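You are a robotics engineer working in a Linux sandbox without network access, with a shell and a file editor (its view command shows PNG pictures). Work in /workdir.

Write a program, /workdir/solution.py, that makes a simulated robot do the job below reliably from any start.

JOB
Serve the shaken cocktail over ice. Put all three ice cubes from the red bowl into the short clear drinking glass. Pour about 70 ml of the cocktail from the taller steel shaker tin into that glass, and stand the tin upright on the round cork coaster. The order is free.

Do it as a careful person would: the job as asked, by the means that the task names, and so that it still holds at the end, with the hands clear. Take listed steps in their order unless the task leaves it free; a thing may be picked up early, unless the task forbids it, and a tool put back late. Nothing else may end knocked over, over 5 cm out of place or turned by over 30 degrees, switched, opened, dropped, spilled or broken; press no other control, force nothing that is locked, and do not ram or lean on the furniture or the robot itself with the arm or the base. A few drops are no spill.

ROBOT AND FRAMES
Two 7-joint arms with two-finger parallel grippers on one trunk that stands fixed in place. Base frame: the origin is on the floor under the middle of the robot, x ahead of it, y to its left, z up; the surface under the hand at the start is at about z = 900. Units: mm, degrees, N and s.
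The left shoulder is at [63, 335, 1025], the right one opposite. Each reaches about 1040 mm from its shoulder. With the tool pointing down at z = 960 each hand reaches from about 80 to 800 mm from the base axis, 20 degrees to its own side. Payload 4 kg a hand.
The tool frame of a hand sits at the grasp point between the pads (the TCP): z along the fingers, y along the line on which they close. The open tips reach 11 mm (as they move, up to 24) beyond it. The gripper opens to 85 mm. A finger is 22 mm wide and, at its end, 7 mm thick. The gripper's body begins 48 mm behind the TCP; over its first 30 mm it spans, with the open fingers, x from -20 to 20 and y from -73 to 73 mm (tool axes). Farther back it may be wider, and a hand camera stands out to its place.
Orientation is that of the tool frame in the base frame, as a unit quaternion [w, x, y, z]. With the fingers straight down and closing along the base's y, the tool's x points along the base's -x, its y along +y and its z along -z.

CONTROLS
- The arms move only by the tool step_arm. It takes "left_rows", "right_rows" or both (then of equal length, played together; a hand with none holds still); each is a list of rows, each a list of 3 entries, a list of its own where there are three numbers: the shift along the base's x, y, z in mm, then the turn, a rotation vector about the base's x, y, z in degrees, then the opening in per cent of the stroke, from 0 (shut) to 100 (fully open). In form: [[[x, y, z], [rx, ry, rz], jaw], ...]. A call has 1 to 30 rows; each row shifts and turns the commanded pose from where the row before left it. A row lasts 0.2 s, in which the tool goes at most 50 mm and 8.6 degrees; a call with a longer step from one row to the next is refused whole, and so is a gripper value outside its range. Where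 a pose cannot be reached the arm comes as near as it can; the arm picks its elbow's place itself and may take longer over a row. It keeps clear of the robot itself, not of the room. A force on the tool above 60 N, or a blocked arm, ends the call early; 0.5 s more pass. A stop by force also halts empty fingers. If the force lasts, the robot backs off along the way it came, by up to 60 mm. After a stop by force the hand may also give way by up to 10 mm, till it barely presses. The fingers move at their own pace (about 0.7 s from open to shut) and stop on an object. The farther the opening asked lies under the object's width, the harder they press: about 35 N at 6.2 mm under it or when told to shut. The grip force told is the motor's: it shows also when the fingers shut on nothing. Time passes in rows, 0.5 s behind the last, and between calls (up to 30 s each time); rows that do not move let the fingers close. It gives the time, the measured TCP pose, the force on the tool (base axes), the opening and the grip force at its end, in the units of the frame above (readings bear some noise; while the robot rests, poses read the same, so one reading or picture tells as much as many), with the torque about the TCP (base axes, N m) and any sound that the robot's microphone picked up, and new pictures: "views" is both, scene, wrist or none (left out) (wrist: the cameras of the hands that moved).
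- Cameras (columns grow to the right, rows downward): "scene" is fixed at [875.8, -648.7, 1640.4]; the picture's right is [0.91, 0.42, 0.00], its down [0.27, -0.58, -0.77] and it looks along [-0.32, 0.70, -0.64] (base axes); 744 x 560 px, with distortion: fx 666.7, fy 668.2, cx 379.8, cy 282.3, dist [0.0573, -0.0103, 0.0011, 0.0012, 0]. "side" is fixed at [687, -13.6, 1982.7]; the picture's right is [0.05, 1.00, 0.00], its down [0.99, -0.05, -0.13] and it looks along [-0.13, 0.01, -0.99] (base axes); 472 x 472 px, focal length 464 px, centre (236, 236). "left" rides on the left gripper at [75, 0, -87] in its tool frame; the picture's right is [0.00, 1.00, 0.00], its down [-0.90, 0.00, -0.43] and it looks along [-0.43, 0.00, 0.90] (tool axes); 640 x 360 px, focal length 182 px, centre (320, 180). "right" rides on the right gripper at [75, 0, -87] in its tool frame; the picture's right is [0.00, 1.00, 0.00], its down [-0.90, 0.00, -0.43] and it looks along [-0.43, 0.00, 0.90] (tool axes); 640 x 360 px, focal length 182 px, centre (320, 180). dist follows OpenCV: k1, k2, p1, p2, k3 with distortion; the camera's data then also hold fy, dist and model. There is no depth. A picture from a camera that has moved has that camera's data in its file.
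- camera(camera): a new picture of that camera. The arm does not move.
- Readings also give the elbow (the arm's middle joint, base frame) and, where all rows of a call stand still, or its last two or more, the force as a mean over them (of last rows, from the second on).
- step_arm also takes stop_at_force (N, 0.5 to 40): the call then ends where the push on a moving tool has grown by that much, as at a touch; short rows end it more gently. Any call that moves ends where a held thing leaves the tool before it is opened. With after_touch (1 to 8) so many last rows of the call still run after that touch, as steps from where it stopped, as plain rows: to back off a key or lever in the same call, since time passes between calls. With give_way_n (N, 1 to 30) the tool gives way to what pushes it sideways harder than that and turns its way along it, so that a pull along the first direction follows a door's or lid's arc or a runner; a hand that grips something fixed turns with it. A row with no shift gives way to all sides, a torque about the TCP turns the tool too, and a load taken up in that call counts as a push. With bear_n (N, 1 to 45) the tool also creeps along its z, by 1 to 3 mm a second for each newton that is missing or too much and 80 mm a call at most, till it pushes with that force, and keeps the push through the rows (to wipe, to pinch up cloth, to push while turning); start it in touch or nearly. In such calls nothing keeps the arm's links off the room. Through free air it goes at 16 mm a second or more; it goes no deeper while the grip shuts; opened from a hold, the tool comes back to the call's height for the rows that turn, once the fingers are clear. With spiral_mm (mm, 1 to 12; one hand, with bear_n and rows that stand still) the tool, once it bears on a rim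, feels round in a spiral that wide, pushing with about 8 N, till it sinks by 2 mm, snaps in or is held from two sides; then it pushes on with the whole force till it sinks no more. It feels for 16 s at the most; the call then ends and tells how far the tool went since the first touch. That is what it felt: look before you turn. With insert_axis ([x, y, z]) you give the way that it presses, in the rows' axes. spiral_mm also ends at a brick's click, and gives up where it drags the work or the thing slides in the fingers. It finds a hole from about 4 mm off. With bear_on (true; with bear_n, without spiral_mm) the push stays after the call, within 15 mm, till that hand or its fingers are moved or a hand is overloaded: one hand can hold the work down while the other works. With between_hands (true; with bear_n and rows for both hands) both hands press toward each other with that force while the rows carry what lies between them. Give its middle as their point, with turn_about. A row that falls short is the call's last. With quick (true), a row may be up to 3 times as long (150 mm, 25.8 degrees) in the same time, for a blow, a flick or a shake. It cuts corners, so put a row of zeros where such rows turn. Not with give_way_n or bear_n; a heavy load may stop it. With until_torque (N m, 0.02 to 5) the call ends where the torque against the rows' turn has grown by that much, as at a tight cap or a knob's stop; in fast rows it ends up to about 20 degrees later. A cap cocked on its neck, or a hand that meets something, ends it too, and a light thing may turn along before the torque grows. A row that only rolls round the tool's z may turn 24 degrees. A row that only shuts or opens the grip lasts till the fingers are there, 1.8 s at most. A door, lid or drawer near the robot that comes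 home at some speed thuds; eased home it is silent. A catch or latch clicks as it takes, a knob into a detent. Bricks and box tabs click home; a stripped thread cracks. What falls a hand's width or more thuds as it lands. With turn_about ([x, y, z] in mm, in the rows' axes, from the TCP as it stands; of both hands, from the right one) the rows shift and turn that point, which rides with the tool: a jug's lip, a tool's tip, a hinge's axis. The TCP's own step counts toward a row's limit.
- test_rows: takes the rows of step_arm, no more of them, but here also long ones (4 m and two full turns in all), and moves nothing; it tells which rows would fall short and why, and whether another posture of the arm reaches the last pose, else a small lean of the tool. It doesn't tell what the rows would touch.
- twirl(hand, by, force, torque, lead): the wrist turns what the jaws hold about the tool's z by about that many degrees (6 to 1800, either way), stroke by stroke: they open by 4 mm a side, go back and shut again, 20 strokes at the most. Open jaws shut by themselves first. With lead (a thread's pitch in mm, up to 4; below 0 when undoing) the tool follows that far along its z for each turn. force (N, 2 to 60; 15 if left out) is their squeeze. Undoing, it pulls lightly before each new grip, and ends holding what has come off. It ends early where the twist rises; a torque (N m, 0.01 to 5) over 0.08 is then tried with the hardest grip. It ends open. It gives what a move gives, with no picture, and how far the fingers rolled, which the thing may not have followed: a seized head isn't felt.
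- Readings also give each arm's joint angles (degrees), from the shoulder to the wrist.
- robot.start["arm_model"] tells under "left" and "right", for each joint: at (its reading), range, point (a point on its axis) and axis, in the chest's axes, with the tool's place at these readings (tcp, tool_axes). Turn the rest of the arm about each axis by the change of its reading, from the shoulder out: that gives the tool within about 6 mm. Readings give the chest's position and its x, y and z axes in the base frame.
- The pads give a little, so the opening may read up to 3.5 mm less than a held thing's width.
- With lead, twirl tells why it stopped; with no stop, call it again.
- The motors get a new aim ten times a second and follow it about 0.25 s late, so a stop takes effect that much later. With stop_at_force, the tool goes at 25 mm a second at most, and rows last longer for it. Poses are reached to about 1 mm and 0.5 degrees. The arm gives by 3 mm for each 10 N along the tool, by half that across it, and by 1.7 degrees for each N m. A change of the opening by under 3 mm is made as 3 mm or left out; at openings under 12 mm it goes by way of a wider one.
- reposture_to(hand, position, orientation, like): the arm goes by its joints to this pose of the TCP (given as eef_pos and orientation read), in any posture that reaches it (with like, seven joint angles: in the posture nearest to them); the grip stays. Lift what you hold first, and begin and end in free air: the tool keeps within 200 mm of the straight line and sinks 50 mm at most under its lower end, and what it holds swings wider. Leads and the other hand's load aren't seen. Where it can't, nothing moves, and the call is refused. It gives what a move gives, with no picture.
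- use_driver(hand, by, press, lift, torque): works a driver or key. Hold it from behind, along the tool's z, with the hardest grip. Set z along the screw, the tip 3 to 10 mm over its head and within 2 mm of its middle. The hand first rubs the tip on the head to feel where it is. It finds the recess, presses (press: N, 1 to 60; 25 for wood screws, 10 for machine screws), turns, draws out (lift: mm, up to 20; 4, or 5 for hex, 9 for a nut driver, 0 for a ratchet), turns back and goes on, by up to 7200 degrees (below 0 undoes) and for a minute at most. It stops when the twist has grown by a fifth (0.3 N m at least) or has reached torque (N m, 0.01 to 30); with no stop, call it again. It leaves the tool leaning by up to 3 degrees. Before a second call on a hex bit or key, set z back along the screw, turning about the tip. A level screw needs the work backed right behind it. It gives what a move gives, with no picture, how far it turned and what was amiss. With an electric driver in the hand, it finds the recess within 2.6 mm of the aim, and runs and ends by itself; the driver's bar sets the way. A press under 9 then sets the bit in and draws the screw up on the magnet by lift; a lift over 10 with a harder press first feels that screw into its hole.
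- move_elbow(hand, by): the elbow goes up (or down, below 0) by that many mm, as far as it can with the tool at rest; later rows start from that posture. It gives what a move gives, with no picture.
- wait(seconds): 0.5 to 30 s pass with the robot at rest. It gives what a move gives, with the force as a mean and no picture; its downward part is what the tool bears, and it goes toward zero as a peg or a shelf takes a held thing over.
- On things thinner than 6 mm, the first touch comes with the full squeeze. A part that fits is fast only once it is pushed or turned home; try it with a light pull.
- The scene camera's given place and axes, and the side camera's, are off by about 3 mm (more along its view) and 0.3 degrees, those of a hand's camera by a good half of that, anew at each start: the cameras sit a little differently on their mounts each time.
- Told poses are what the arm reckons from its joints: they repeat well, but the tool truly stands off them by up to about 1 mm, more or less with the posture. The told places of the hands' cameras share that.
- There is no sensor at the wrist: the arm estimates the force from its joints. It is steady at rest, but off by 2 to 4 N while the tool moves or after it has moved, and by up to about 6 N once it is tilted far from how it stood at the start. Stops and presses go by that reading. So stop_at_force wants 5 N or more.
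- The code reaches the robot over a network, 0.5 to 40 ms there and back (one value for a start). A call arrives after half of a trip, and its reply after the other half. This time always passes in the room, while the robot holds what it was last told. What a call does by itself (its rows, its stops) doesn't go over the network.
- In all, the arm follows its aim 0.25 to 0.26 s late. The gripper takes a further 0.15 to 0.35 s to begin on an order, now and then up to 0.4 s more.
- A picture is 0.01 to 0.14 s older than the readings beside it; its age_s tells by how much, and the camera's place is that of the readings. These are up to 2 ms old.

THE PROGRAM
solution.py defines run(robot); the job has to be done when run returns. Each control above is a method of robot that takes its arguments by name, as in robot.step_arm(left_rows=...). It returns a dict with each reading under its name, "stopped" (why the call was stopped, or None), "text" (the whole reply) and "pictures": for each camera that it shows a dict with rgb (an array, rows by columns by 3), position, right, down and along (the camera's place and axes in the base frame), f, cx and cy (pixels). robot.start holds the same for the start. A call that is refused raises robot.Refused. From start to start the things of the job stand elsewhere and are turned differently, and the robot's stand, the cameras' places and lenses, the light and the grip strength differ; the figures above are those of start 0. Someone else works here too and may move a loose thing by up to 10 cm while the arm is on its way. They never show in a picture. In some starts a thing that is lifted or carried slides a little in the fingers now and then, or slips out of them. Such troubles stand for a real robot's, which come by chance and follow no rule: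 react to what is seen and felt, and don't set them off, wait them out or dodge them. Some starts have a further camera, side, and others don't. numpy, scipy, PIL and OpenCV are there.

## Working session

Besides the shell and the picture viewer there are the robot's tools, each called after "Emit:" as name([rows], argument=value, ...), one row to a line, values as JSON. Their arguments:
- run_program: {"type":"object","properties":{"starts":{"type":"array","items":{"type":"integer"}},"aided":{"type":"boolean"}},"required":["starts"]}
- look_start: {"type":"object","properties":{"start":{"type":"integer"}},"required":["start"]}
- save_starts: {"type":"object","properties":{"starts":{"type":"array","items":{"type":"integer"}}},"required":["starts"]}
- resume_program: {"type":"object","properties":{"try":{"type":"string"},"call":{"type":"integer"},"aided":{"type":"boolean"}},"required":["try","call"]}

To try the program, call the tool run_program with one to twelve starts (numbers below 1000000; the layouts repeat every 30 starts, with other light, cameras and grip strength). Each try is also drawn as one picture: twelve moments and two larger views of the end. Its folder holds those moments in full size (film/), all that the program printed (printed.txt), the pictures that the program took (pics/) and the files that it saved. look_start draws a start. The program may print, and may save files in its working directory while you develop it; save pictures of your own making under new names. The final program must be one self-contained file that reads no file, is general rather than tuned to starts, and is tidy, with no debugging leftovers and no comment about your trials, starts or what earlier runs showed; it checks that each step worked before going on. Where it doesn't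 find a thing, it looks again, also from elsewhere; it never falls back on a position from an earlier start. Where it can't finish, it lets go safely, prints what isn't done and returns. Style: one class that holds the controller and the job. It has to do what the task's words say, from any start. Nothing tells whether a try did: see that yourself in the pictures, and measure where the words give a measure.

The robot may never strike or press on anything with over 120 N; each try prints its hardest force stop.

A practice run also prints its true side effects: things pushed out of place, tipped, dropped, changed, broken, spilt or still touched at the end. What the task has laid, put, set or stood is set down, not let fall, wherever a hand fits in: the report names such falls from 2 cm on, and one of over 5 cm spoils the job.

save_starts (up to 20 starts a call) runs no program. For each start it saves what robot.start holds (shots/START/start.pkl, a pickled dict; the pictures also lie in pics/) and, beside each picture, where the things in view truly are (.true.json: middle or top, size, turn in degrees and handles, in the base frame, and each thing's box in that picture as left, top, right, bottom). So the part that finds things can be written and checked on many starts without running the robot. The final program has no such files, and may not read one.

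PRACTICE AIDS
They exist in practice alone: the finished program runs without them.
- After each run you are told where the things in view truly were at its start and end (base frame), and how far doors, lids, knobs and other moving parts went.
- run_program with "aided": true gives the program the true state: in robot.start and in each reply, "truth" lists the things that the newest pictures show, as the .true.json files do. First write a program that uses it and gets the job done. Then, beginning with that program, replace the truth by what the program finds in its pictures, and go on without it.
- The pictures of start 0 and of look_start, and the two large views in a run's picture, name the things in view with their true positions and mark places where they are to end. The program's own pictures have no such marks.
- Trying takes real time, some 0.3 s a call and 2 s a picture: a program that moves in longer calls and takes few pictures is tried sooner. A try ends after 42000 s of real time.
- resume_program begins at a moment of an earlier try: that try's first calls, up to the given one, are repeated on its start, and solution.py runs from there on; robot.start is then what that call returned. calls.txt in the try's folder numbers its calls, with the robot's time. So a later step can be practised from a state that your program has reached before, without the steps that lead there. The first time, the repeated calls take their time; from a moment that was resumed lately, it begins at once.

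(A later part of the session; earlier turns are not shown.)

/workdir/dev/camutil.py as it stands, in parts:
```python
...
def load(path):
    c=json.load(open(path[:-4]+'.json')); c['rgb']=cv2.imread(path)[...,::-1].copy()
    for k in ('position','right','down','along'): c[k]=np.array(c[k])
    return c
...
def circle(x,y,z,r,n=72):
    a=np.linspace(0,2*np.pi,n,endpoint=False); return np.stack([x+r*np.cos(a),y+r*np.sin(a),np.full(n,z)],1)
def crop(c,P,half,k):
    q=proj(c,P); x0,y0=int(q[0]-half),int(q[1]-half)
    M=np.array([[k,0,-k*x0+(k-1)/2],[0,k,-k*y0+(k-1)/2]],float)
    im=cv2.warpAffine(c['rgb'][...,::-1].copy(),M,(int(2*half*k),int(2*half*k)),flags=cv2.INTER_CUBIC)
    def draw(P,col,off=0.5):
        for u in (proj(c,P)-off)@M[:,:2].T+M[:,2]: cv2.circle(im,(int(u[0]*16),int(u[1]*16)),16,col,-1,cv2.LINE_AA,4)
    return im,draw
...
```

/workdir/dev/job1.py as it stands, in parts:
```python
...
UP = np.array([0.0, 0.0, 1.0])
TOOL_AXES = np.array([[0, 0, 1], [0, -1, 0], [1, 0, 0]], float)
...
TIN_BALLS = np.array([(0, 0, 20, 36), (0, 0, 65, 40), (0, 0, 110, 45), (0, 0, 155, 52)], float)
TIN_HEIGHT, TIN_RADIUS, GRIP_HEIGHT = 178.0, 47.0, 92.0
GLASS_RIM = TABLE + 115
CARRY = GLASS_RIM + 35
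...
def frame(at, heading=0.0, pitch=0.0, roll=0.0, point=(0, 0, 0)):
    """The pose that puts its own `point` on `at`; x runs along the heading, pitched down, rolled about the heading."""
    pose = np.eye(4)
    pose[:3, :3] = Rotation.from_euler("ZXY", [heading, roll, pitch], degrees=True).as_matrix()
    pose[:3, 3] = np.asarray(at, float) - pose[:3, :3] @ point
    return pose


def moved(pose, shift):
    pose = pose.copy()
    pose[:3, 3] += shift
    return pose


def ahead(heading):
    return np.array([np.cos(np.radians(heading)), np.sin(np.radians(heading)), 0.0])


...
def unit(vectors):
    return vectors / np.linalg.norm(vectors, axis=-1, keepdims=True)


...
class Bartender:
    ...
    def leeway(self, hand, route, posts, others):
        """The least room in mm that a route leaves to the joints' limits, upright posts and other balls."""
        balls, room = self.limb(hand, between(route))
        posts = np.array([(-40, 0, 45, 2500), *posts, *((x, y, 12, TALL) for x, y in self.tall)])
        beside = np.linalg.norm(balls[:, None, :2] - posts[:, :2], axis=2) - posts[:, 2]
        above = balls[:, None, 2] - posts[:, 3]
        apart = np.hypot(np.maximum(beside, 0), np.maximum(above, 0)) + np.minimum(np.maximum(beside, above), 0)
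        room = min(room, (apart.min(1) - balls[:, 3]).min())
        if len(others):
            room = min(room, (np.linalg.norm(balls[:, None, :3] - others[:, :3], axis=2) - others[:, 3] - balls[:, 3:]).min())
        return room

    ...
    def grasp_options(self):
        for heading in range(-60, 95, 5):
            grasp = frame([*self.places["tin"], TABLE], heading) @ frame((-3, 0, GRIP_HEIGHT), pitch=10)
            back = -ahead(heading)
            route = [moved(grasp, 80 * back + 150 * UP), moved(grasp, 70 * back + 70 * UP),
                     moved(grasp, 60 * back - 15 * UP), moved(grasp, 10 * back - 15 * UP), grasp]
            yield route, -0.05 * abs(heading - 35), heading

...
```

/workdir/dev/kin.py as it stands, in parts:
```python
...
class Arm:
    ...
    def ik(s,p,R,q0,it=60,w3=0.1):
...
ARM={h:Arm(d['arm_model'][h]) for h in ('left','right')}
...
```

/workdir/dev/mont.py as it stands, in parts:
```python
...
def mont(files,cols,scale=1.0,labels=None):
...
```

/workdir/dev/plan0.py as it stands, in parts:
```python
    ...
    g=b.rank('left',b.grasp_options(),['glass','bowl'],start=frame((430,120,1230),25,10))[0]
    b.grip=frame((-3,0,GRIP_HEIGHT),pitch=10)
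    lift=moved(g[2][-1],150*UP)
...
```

View /workdir/view/a.png

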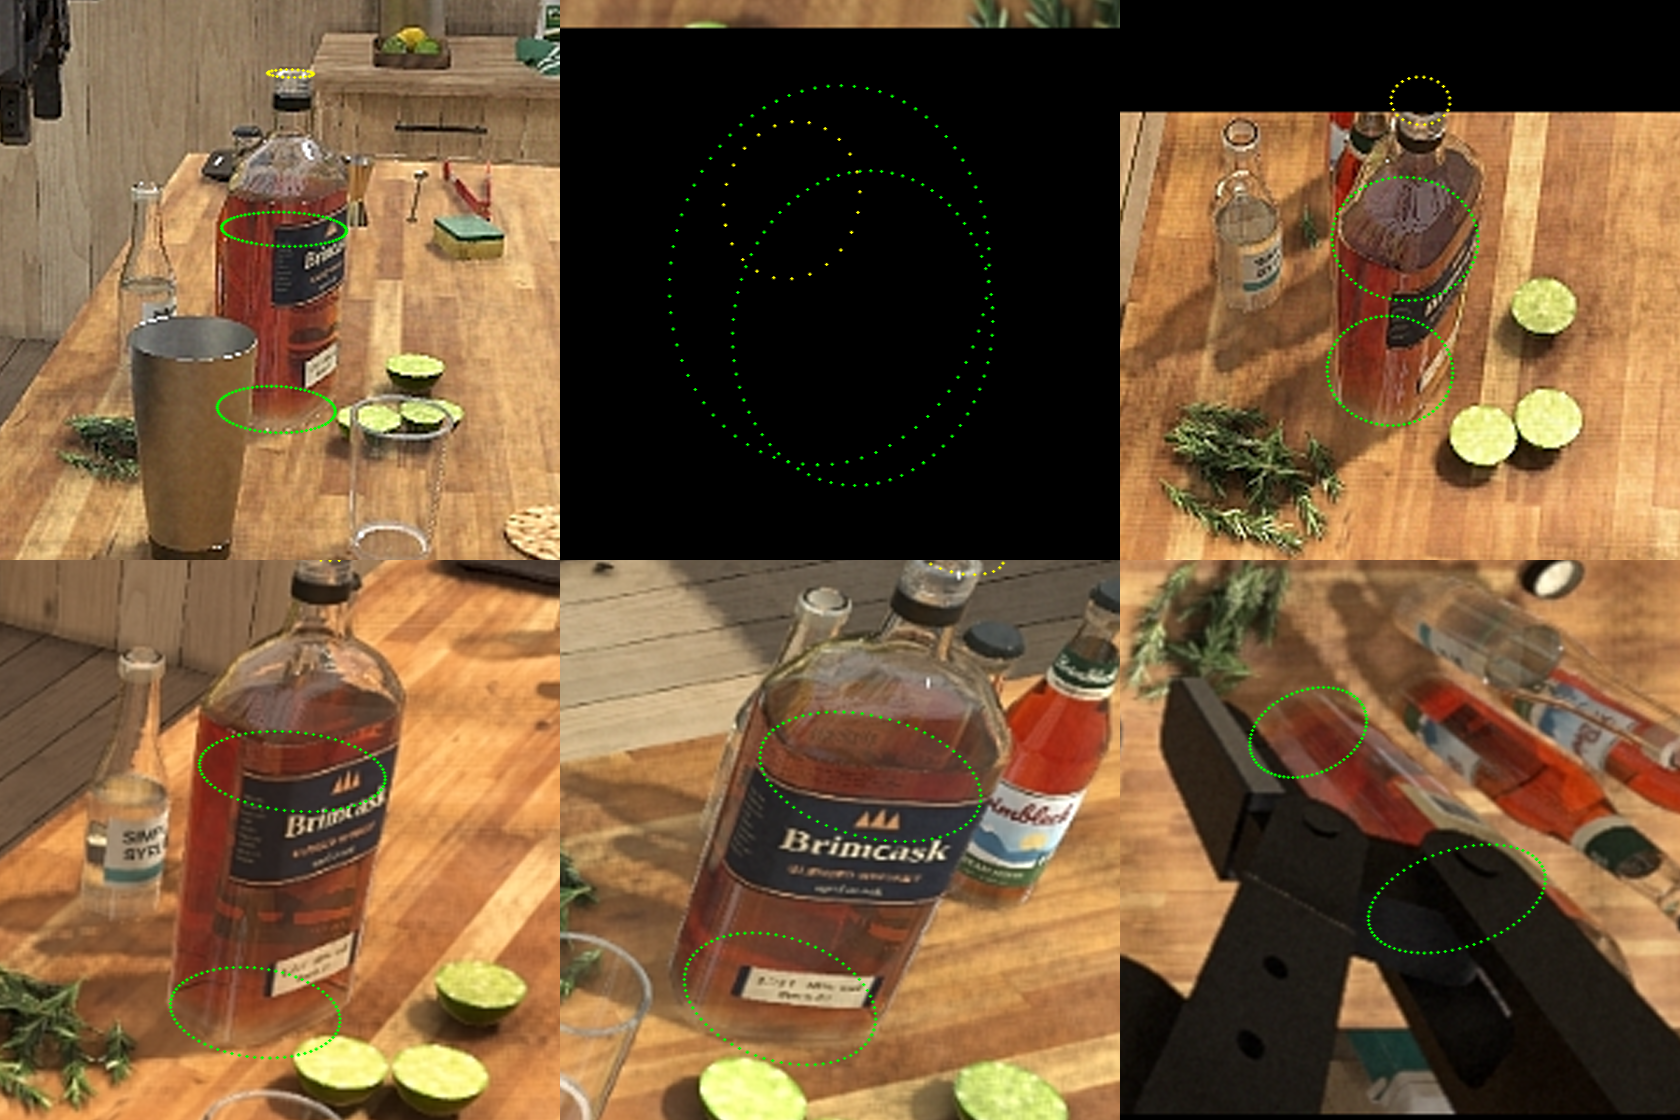

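```bash
cd /workdir && python3 - <<'E'
import sys; sys.path.insert(0,'dev')
from camutil import *; from mont import mont; from layouts import layout
ims=[]
for s,n in ((0,'scene'),(7,'scene'),(8,'scene'),(13,'scene'),(16,'scene'),(39,'scene')):
    d=pickle.load(open(f'shots/{s}/start.pkl','rb'));c=d['pictures'][n]
    im,draw=crop(c,[-40,0,1030],140,2)
    for z in (900,1050,1200): draw(circle(-40,0,z,30,24),(0,255,0))
    ims.append(im)
cv2.imwrite('view/a.png',mont(ims,3,1))
E
```

```text
(no output)
```

View /workdir/view/a.png

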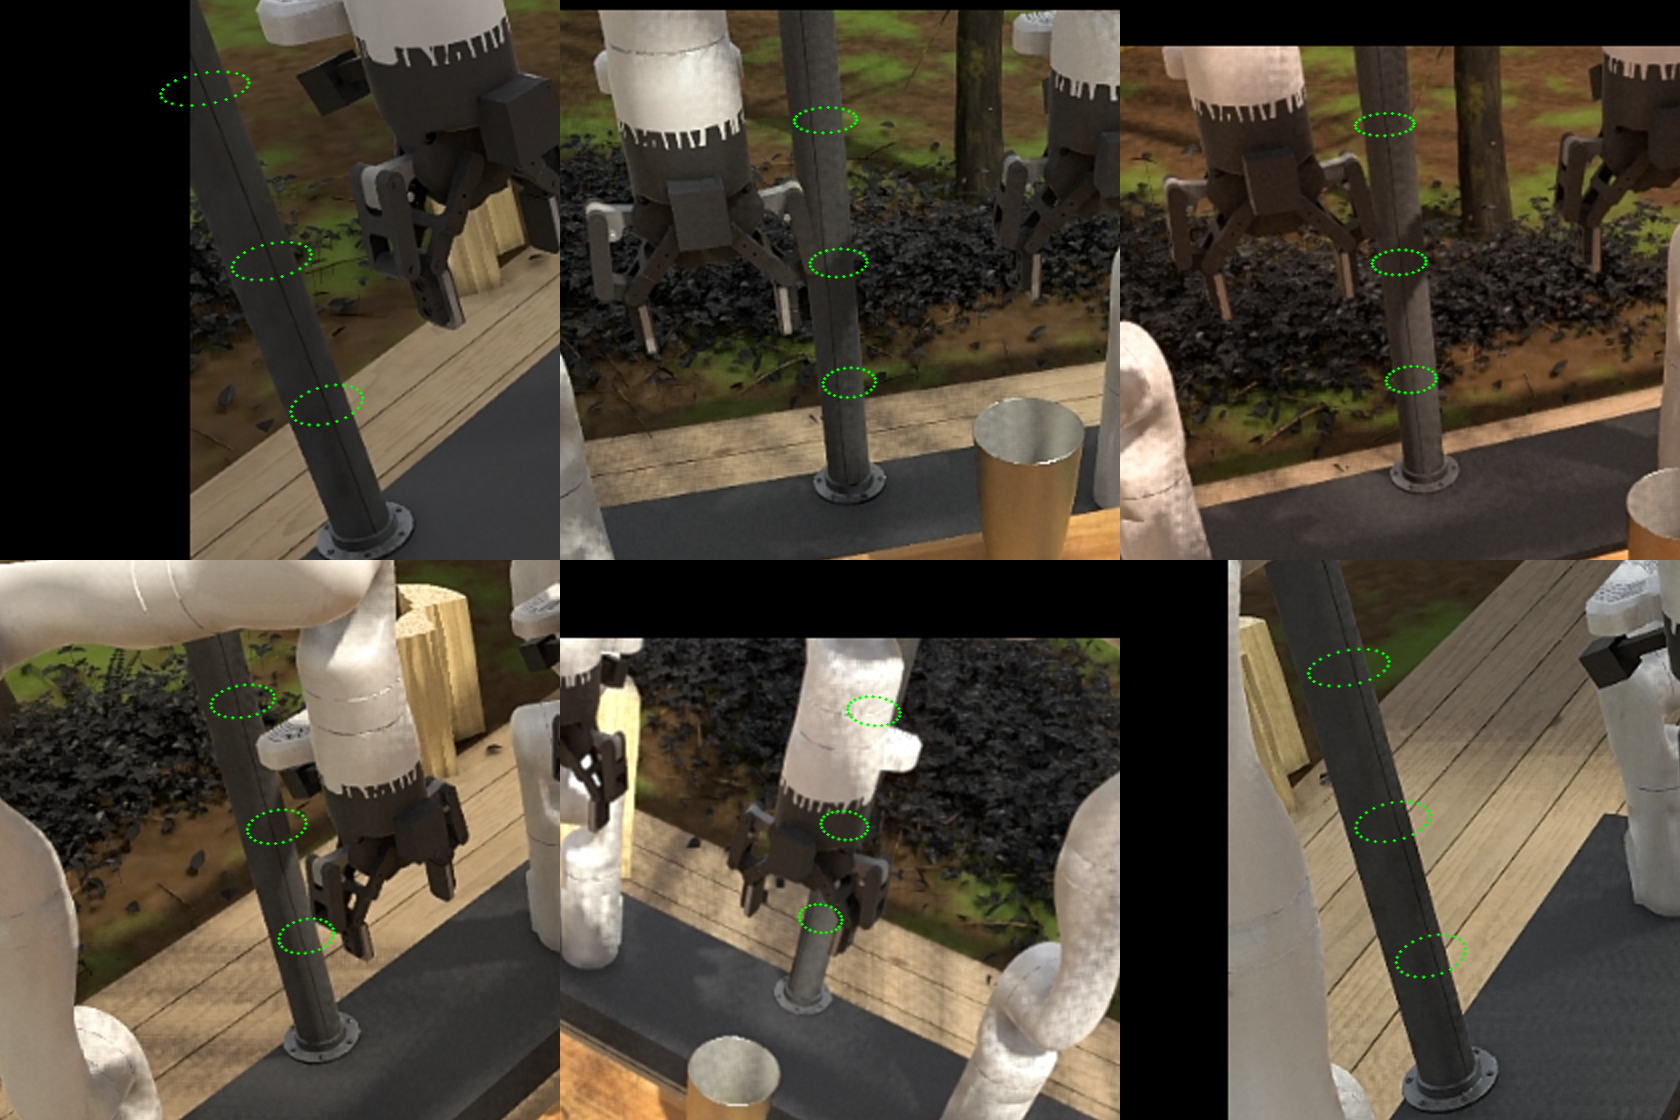

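```bash
cd /workdir && python3 - <<'E'
import re
s=open('dev/job1.py').read()
s=re.sub(r"HAND_BALLS = .*?float\)\n", """HAND_BALLS = np.array([(x, side * y, 0, r) for x, y, r in ((-3, 42, 14), (-42, 60, 15), (-63, 59, 15), (-84, 57, 15)) for side in (1, -1)]
                      + [(-85, 0, 0, 38), (-100, 0, -35, 24), (-95, 0, 72, 26), (-148, 0, 45, 32), (-120, 0, 0, 39),
                         (-155, 0, 0, 42), (-190, 0, 0, 44), (-230, 0, 0, 44), (-270, 0, 0, 44), (-310, 0, 0, 50)], float)
""", s, count=1, flags=re.S)
s=s.replace("178.0, 47.0, 92.0","178.0, 47.0, 100.0").replace("(-40, 0, 45, 2500)","(-48, 0, 30, 2500)")
s=s.replace("frame((-3, 0, GRIP_HEIGHT), pitch=10)","frame((-7, 0, GRIP_HEIGHT), pitch=20)")
s=s.replace("""route = [moved(grasp, 80 * back + 150 * UP), moved(grasp, 70 * back + 70 * UP),
                     moved(grasp, 60 * back - 15 * UP), moved(grasp, 10 * back - 15 * UP), grasp]""",
"""route = [moved(grasp, away * back + up * UP) for away, up in ((55, 130), (55, 60), (50, -22), (14, -22), (0, 0))]""")
s=s.replace("""        for heading in range(-60, 95, 5):
            down = frame([*target, height], heading) @ self.grip
            clear = moved(down, -55 * ahead(heading))
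            yield [moved(down, (CARRY - height) * UP), down, clear, moved(clear, 170 * UP)], -0.03 * abs(heading - 10), heading
""","""        away = unit(target - self.places["glass"])
        for heading, aside in itertools.product(range(-60, 95, 5), (0, 10)):
            down = frame([*target + aside * away, height], heading) @ self.grip
            back = -ahead(heading)
            route = [moved(down, (CARRY - height) * UP), down, moved(down, 25 * back + 8 * UP), moved(down, 45 * back + 50 * UP), moved(down, 55 * back + 150 * UP)]
            yield route, -0.03 * abs(heading - 10) - 0.4 * aside, (heading, aside)
""")
open('dev/job1.py','w').write(s)
s=open('dev/plan0.py').read()
s=s.replace("frame((-3,0,GRIP_HEIGHT),pitch=10)","frame((-7,0,GRIP_HEIGHT),pitch=20)").replace("45*c","52*c")
open('dev/plan0.py','w').write(s)
E
python3 dev/plan0.py 0
```

```text
0 grasp 35 r=81 | pour 10 r=67 | watch (60, 25, 125, 1022) r=34 | place (10, 0) r=28 | drop (30, 30) r=27 (50, 30) r=8 4.0s
1 grasp 40 r=14 | pour 30 r=47 | watch (110, 25, 125, 1022) r=66 | place (10, 0) r=28 | drop (40, 70) r=76 (30, 70) r=80 2.5s
2 grasp 30 r=52 | pour 5 r=48 | watch (80, 25, 125, 1022) r=67 | place (10, 0) r=33 | drop (30, 45) r=68 (70, 40) r=33 2.9s
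3 grasp 40 r=22 | pour -10 r=63 | watch (60, 25, 125, 1022) r=66 | place (40, 0) r=18 | drop (30, 70) r=73 (30, 70) r=73 2.4s
4 grasp 30 r=68 | pour -20 r=37 | watch (60, 25, 125, 1022) r=78 | place (-20, 0) r=27 | drop (30, 60) r=47 (30, 60) r=47 2.7s
5 grasp 30 r=55 | pour 10 r=85 | watch (70, 25, 125, 1022) r=54 | place (10, 0) r=28 | drop (30, 40) r=52 (50, 40) r=37 3.1s
6 grasp 30 r=59 | pour 0 r=56 | watch (60, 25, 125, 1022) r=54 | place (40, 0) r=35 | drop (40, 60) r=68 (30, 60) r=70 2.7s
7 grasp 40 r=16 | pour 55 r=17 | watch (100, 25, 125, 1022) r=23 | place (10, 0) r=19 | drop (40, 55) r=71 (40, 55) r=71 3.1s
8 grasp 35 r=82 | pour 40 r=28 | watch (90, 25, 125, 1022) r=34 | place (30, 0) r=19 | drop (60, 65) r=20 (30, 60) r=52 2.8s
9 grasp 35 r=75 | pour 5 r=92 | watch (90, 25, 125, 1022) r=61 | place (-15, 0) r=18 | drop (30, 55) r=71 (30, 55) r=71 2.9s
10 grasp 35 r=82 | pour 5 r=104 | watch (70, 25, 125, 1022) r=52 | place (10, 0) r=59 | drop (30, 45) r=74 (30, 45) r=74 3.0s
11 grasp 30 r=78 | pour 5 r=49 | watch (80, 25, 125, 1022) r=62 | place (-20, 10) r=7 | drop (40, 45) r=75 (30, 45) r=75 3.1s
12 grasp 35 r=76 | pour 15 r=61 | watch (60, 25, 125, 1022) r=23 | place (10, 0) r=26 | drop (40, 30) r=5 (40, 30) r=-1 3.7s
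13 grasp 30 r=60 | pour 40 r=35 | watch (90, 25, 125, 1022) r=34 | place (10, 0) r=19 | drop (30, 60) r=52 (30, 60) r=52 2.9s
14 grasp 35 r=76 | pour 5 r=77 | watch (80, 25, 125, 1022) r=72 | place (5, 0) r=30 | drop (30, 45) r=83 (30, 45) r=74 2.9s
15 grasp 35 r=86 | pour 5 r=79 | watch (70, 25, 125, 1022) r=60 | place (10, 0) r=33 | drop (30, 40) r=62 (70, 30) r=26 3.0s
16 grasp 30 r=73 | pour -10 r=11 | watch (70, 25, 125, 1022) r=78 | place (35, 0) r=25 | drop (30, 50) r=47 (30, 50) r=47 3.0s
17 grasp 35 r=80 | pour 5 r=72 | watch (70, 25, 125, 1022) r=60 | place (10, 0) r=37 | drop (20, 40) r=69 (60, 35) r=53 3.0s
18 grasp 35 r=77 | pour 10 r=74 | watch (70, 25, 125, 1022) r=54 | place (10, 0) r=24 | drop (30, 35) r=47 (50, 45) r=-8 3.2s
19 grasp 35 r=55 | pour 5 r=65 | watch (60, 25, 125, 1022) r=45 | place (10, 0) r=49 | drop (40, 30) r=30 (40, 30) r=30 3.3s
20 grasp 30 r=78 | pour 5 r=57 | watch (60, 25, 125, 1022) r=44 | place (10, 0) r=26 | drop (30, 30) r=34 (40, 40) r=-14 3.4s
21 grasp 30 r=83 | pour -5 r=46 | watch (60, 25, 125, 1022) r=60 | place (-30, 0) r=21 | drop (50, 65) r=27 (30, 65) r=46 2.7s
22 grasp 35 r=21 | pour 0 r=65 | watch (70, 35, 125, 1022) r=61 | place (5, 0) r=47 | drop (30, 50) r=91 (30, 50) r=91 2.6s
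23 grasp 35 r=81 | pour -15 r=44 | watch (60, 25, 125, 1022) r=72 | place (40, 0) r=33 | drop (90, 45) r=35 (30, 60) r=35 2.7s
24 grasp 30 r=73 | pour -5 r=57 | watch (60, 25, 125, 1055) r=48 | place (10, 0) r=57 | drop (30, 45) r=39 (30, 45) r=39 2.8s
25 grasp 40 r=34 | pour 5 r=71 | watch (80, 35, 125, 1022) r=64 | place (10, 0) r=32 | drop (30, 45) r=75 (30, 45) r=75 2.9s
26 grasp 35 r=83 | pour 0 r=56 | watch (60, 25, 125, 1022) r=54 | place (5, 0) r=38 | drop (20, 65) r=34 (30, 65) r=37 2.6s
27 grasp 35 r=78 | pour -5 r=45 | watch (90, 25, 125, 1022) r=71 | place (-15, 0) r=5 | drop (50, 65) r=28 (30, 55) r=89 2.6s
28 grasp 35 r=36 | pour 5 r=67 | watch (60, 25, 125, 1022) r=45 | place (10, 0) r=42 | drop (40, 30) r=46 (40, 30) r=46 3.0s
29 grasp 35 r=44 | pour 0 r=83 | watch (70, 25, 125, 1022) r=61 | place (10, 0) r=48 | drop (30, 45) r=83 (30, 45) r=83 2.6s
```

```bash
cd /workdir && ls dev && sed -n 1,25p dev/job1.py && python3 - <<'E'
import sys; sys.path.insert(0,'dev')
from job1 import *
import kin
for hand,P,seed in (('left',frame((430,120,1230),25,20),[65,25,0,95,-100,-80,45]),('right',frame((450,-200,1220),25,45),[20,0,0,70,0,60,-30]),('right',frame((578,-247,1090),0,90),[20,0,0,70,0,60,-30])):
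    q,e,_=kin.ARM[hand].ik(P[None,:3,3],(P[:3,:3]@TOOL_AXES)[None],seed); print(hand,q.round(),e)
E
```

```text
__pycache__
base.py
camutil.py
hull0.py
job1.py
kin.py
layouts.py
mont.py
plan0.py
ring0.py
show.sh
summ.py
import itertools

import cv2
import numpy as np
from scipy.spatial.transform import Rotation

TABLE = 900.0
UP = np.array([0.0, 0.0, 1.0])
TOOL_AXES = np.array([[0, 0, 1], [0, -1, 0], [1, 0, 0]], float)
UPPER_ARM, FOREARM, HAND_LENGTH = 420.0, 313.0, 310.0
HAND_BALLS = np.array([(x, side * y, 0, r) for x, y, r in ((-3, 42, 14), (-42, 60, 15), (-63, 59, 15), (-84, 57, 15)) for side in (1, -1)]
                      + [(-85, 0, 0, 38), (-100, 0, -35, 24), (-95, 0, 72, 26), (-148, 0, 45, 32), (-120, 0, 0, 39),
                         (-155, 0, 0, 42), (-190, 0, 0, 44), (-230, 0, 0, 44), (-270, 0, 0, 44), (-310, 0, 0, 50)], float)
TIN_BALLS = np.array([(0, 0, 20, 36), (0, 0, 65, 40), (0, 0, 110, 45), (0, 0, 155, 52)], float)
TIN_HEIGHT, TIN_RADIUS, GRIP_HEIGHT = 178.0, 47.0, 100.0
GLASS_RIM = TABLE + 115
CARRY = GLASS_RIM + 35
TALL = TABLE + 340


def frame(at, heading=0.0, pitch=0.0, roll=0.0, point=(0, 0, 0)):
    """The pose that puts its own `point` on `at`; x runs along the heading, pitched down, rolled about the heading."""
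    pose = np.eye(4)
    pose[:3, :3] = Rotation.from_euler("ZXY", [heading, roll, pitch], degrees=True).as_matrix()
    pose[:3, 3] = np.asarray(at, float) - pose[:3, :3] @ point
left [[  73.    7.    1.  102. -111.  -90.   69.]] [5.17255682e-13]
right [[ 14. -17.   2. 105. -12.  48.  18.]] [5.48117497e-13]
right [[ 9. 30.  0. 58. -0. 92. -9.]] [6.55021885e-13]
```

```bash
cd /workdir && ls runs/009_start17 runs/009_start17/pics | head -80; head -20 runs/009_start17/calls.txt; cat runs/009_start17/pics/$(ls runs/009_start17/pics | grep right.json | head -1); df -h /workdir | tail -1; du -sh runs shots
```

```text
runs/009_start17:
b66.pkl
b80_0.pkl
b80_1.pkl
b80_2.pkl
b80_3.pkl
b80_4.pkl
b80_5.pkl
b80_6.pkl
b80_7.pkl
b82_0.pkl
b82_1.pkl
b82_2.pkl
calls.txt
e0.pkl
e1.pkl
e2.pkl
e3.pkl
e9.pkl
es.pkl
film
film.png
i0a.pkl
i0b.pkl
i0c.pkl
i0s.pkl
i1a.pkl
i1b.pkl
i1c.pkl
i1s.pkl
i2a.pkl
i2b.pkl
i2c.pkl
i2s.pkl
pics
printed.txt
solution.py

runs/009_start17/pics:
038_right.json
038_right.png
041_right.json
041_right.png
043_right.json
043_right.png
045_right.json
045_right.png
047_right.json
047_right.png
049_right.json
049_right.png
052_right.json
052_right.png
054_right.json
054_right.png
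056_right.json
056_right.png
059_right.json
059_right.png
062_right.json
062_right.png
064_right.json
064_right.png
077_right.json
077_right.png
081_right.json
081_right.png
086_right.json
086_right.png
090_right.json
090_right.png
093_side.json
093_side.png
095_right.json
095_right.png
103_right.json
103_right.png
105_right.json
105_right.png
107_right.json
1 3.1 s step_arm
2 4.8 s step_arm
3 4.8 s camera
4 5.5 s step_arm
5 5.5 s camera
6 6.6 s step_arm
7 6.6 s test_rows
8 18.3 s reposture_to
9 18.3 s camera
10 18.3 s camera
11 20.1 s step_arm
12 20.1 s camera
13 21.4 s step_arm
14 21.4 s camera
15 22.9 s step_arm
16 22.9 s camera
17 22.9 s camera
18 24.6 s step_arm
19 27.1 s wait
20 28.6 s step_arm
{"position": [693.3, 5.2, 1118.4], "right": [0.8195, -0.573, -0.0024], "down": [-0.4738, -0.675, -0.5656], "along": [0.3224, 0.4646, -0.8247], "f": 182.5, "cx": 320.0, "cy": 180.0, "age_s": 0.099}/dev/vda        252G  1.8G   80G   3% /
156M	runs
197M	shots
```

```bash
cd /workdir && cat > dev/see1.py <<'E'
import cv2
import numpy as np
TABLE=900.

def project(view, points):
    """Pixel places of points in a picture, and whether they lie in it."""
    rays = (points - view["position"]) @ np.array([view["right"], view["down"], view["along"]]).T
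    depth = np.maximum(rays[..., 2], 1.0)
    x, y = rays[..., 0] / depth, rays[..., 1] / depth
    inside = (rays[..., 2] > 20) & (x * x + y * y < 6)
    if "dist" in view:
        k1, k2, p1, p2, k3 = view["dist"]
        r2 = np.minimum(x * x + y * y, 1.5)
        bulge = 1 + r2 * (k1 + r2 * (k2 + r2 * k3))
        x, y = x * bulge + 2 * p1 * x * y + p2 * (r2 + 2 * x * x), y * bulge + p1 * (r2 + 2 * y * y) + 2 * p2 * x * y
    u, v = view["f"] * x + view["cx"] - 0.5, view.get("fy", view["f"]) * y + view["cy"] - 0.5
    rows, columns = view["rgb"].shape[:2]
    return u.astype(np.float32), v.astype(np.float32), inside & (u > 1) & (u < columns - 2) & (v > 1) & (v < rows - 2)

def sample(view, image, points):
    u, v, inside = project(view, points)
    return cv2.remap(image, u, v, cv2.INTER_LINEAR, borderMode=cv2.BORDER_REPLICATE), inside

def grid(centre, reach, step, z):
    xs, ys = (c + step * np.arange(-int(r / step), int(r / step) + 1) for c, r in zip(centre, np.broadcast_to(reach, 2)))
    return np.stack(np.broadcast_arrays(xs[:, None], ys[None], float(z)), -1)

def prepare(picture, k=2.5, floor=0.02):
    view = dict(picture)
    light = cv2.GaussianBlur(np.log(view["rgb"].astype(np.float32) + 12), (0, 0), 0.6)
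    red, green, blue = light.transpose(2, 0, 1)
    view["tones"] = tones = np.dstack([light.mean(2), 2 * (red - blue), 3 * green - 1.5 * (red + blue)])
    slope = (cv2.Scharr(tones, cv2.CV_32F, 1, 0) + 1j * cv2.Scharr(tones, cv2.CV_32F, 0, 1)) / 32
    power = (np.abs(slope) ** 2).sum(2)
    edges = (slope ** 2).sum(2) / (power + max(floor ** 2, k ** 2 * np.median(power)))
    view["edges"] = np.dstack([edges.real, edges.imag]).astype(np.float32)
    return view

def edges_on(view, plane):
    """The picture's edges laid on a level plane, as complex numbers: strength and twice the normal's angle."""
    u, v, inside = project(view, plane)
    edges = cv2.remap(view["edges"], u, v, cv2.INTER_LINEAR) @ np.array([1, 1j], np.complex64)
    half = np.sqrt(edges)
    normal = sum(way * (half.real * du + half.imag * dv) for way, du, dv in zip((1, 1j), np.gradient(u), np.gradient(v)))
    return inside * np.abs(edges) * normal ** 2 / (np.abs(normal) ** 2 + 1e-12), inside

def ring(radius, step, blur):
    n = int((radius + 2.5 * blur) / step) + 1
    spots = step * (np.arange(-n, n + 1)[:, None] + 1j * np.arange(-n, n + 1) + 1e-6)
    weight = np.exp(-0.5 * ((np.abs(spots) - radius) / blur) ** 2)
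    return weight / weight.sum() * (spots / np.abs(spots)) ** 2

def match(edges, kernel):
    return sum(cv2.filter2D(part(edges).astype(np.float32), -1, part(kernel).astype(np.float32), borderType=cv2.BORDER_CONSTANT) for part in (np.real, np.imag))

def fit_ring(view, near, radius, z, reach=10, heights=np.arange(-6, 6.1, 1), step=0.5, blur=1.2):
    best = (-1, None)
    kernel = ring(radius, step, blur); m = len(kernel) // 2
    for dz in heights:
        plane = grid(near, reach + m * step, step, z + dz)
        score = match(edges_on(view, plane)[0], kernel)[m:-m, m:-m]
        i = np.unravel_index(score.argmax(), score.shape)
        if score[i] > best[0]: best = (score[i], plane[m:-m, m:-m][i])
    return best

def wall(view, rim, image, depths=np.arange(40, 112, 0.5)):
    toward = np.arctan2(*(rim - view["position"])[1::-1])
    angles = toward + np.radians(np.linspace(-55, 55, 45))
    radii = (28 + 0.068 * (106 - depths))[:, None]
    points = rim + np.stack(np.broadcast_arrays(radii * np.cos(angles), radii * np.sin(angles), -depths[:, None]), -1)
    return sample(view, image, points)[0]
E
python3 - <<'E'
import sys; sys.path.insert(0,'dev')
from see1 import *; from camutil import pk,crop,circle; from mont import mont
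import time
ims=[];ws=[]
for n in ('b66','b80_0','b80_1','b80_3','b80_7','b82_2','e0','e1'):
    v=prepare(pk(f'runs/009_start17/{n}.pkl')); t=time.time()
    s,rim=fit_ring(v,(774,122),36.5,1013.5); print(n,s,rim,time.time()-t)
    im,draw=crop(v,[774,122,965],70,3); draw(circle(*rim,36.5,24),(255,0,0)); ims.append(im)
    W=wall(v,rim,v['rgb'])[...,::-1]; T=wall(v,rim,v['tones'])
    hue=np.clip((T[...,2]/np.maximum(T[...,1],0.1))*300+50,0,255).astype(np.uint8)
    ws.append(cv2.resize(np.hstack([W,cv2.cvtColor(hue,cv2.COLOR_GRAY2BGR)]),(420,420),interpolation=cv2.INTER_NEAREST))
cv2.imwrite('view/a.png',mont(ims[:4]+ws[:4]+ims[4:]+ws[4:],4,0.9))
E
```

```text
b66 0.7879497 [ 779.   130.  1007.5] 0.14287400245666504
b80_0 0.6203434 [ 776.   125.5 1009.5] 0.13842034339904785
b80_1 0.6492695 [ 779.   130.  1007.5] 0.1263411045074463
b80_3 0.66341877 [ 779.   130.  1007.5] 0.14715909957885742
b80_7 0.6371819 [ 779.   130.  1007.5] 0.13934922218322754
b82_2 0.60201776 [ 779.   130.5 1007.5] 0.1355428695678711
e0 0.7074468 [ 770.5  118.  1019.5] 0.14068055152893066
e1 0.6694204 [ 776.   122.5 1016.5] 0.1324779987335205
```

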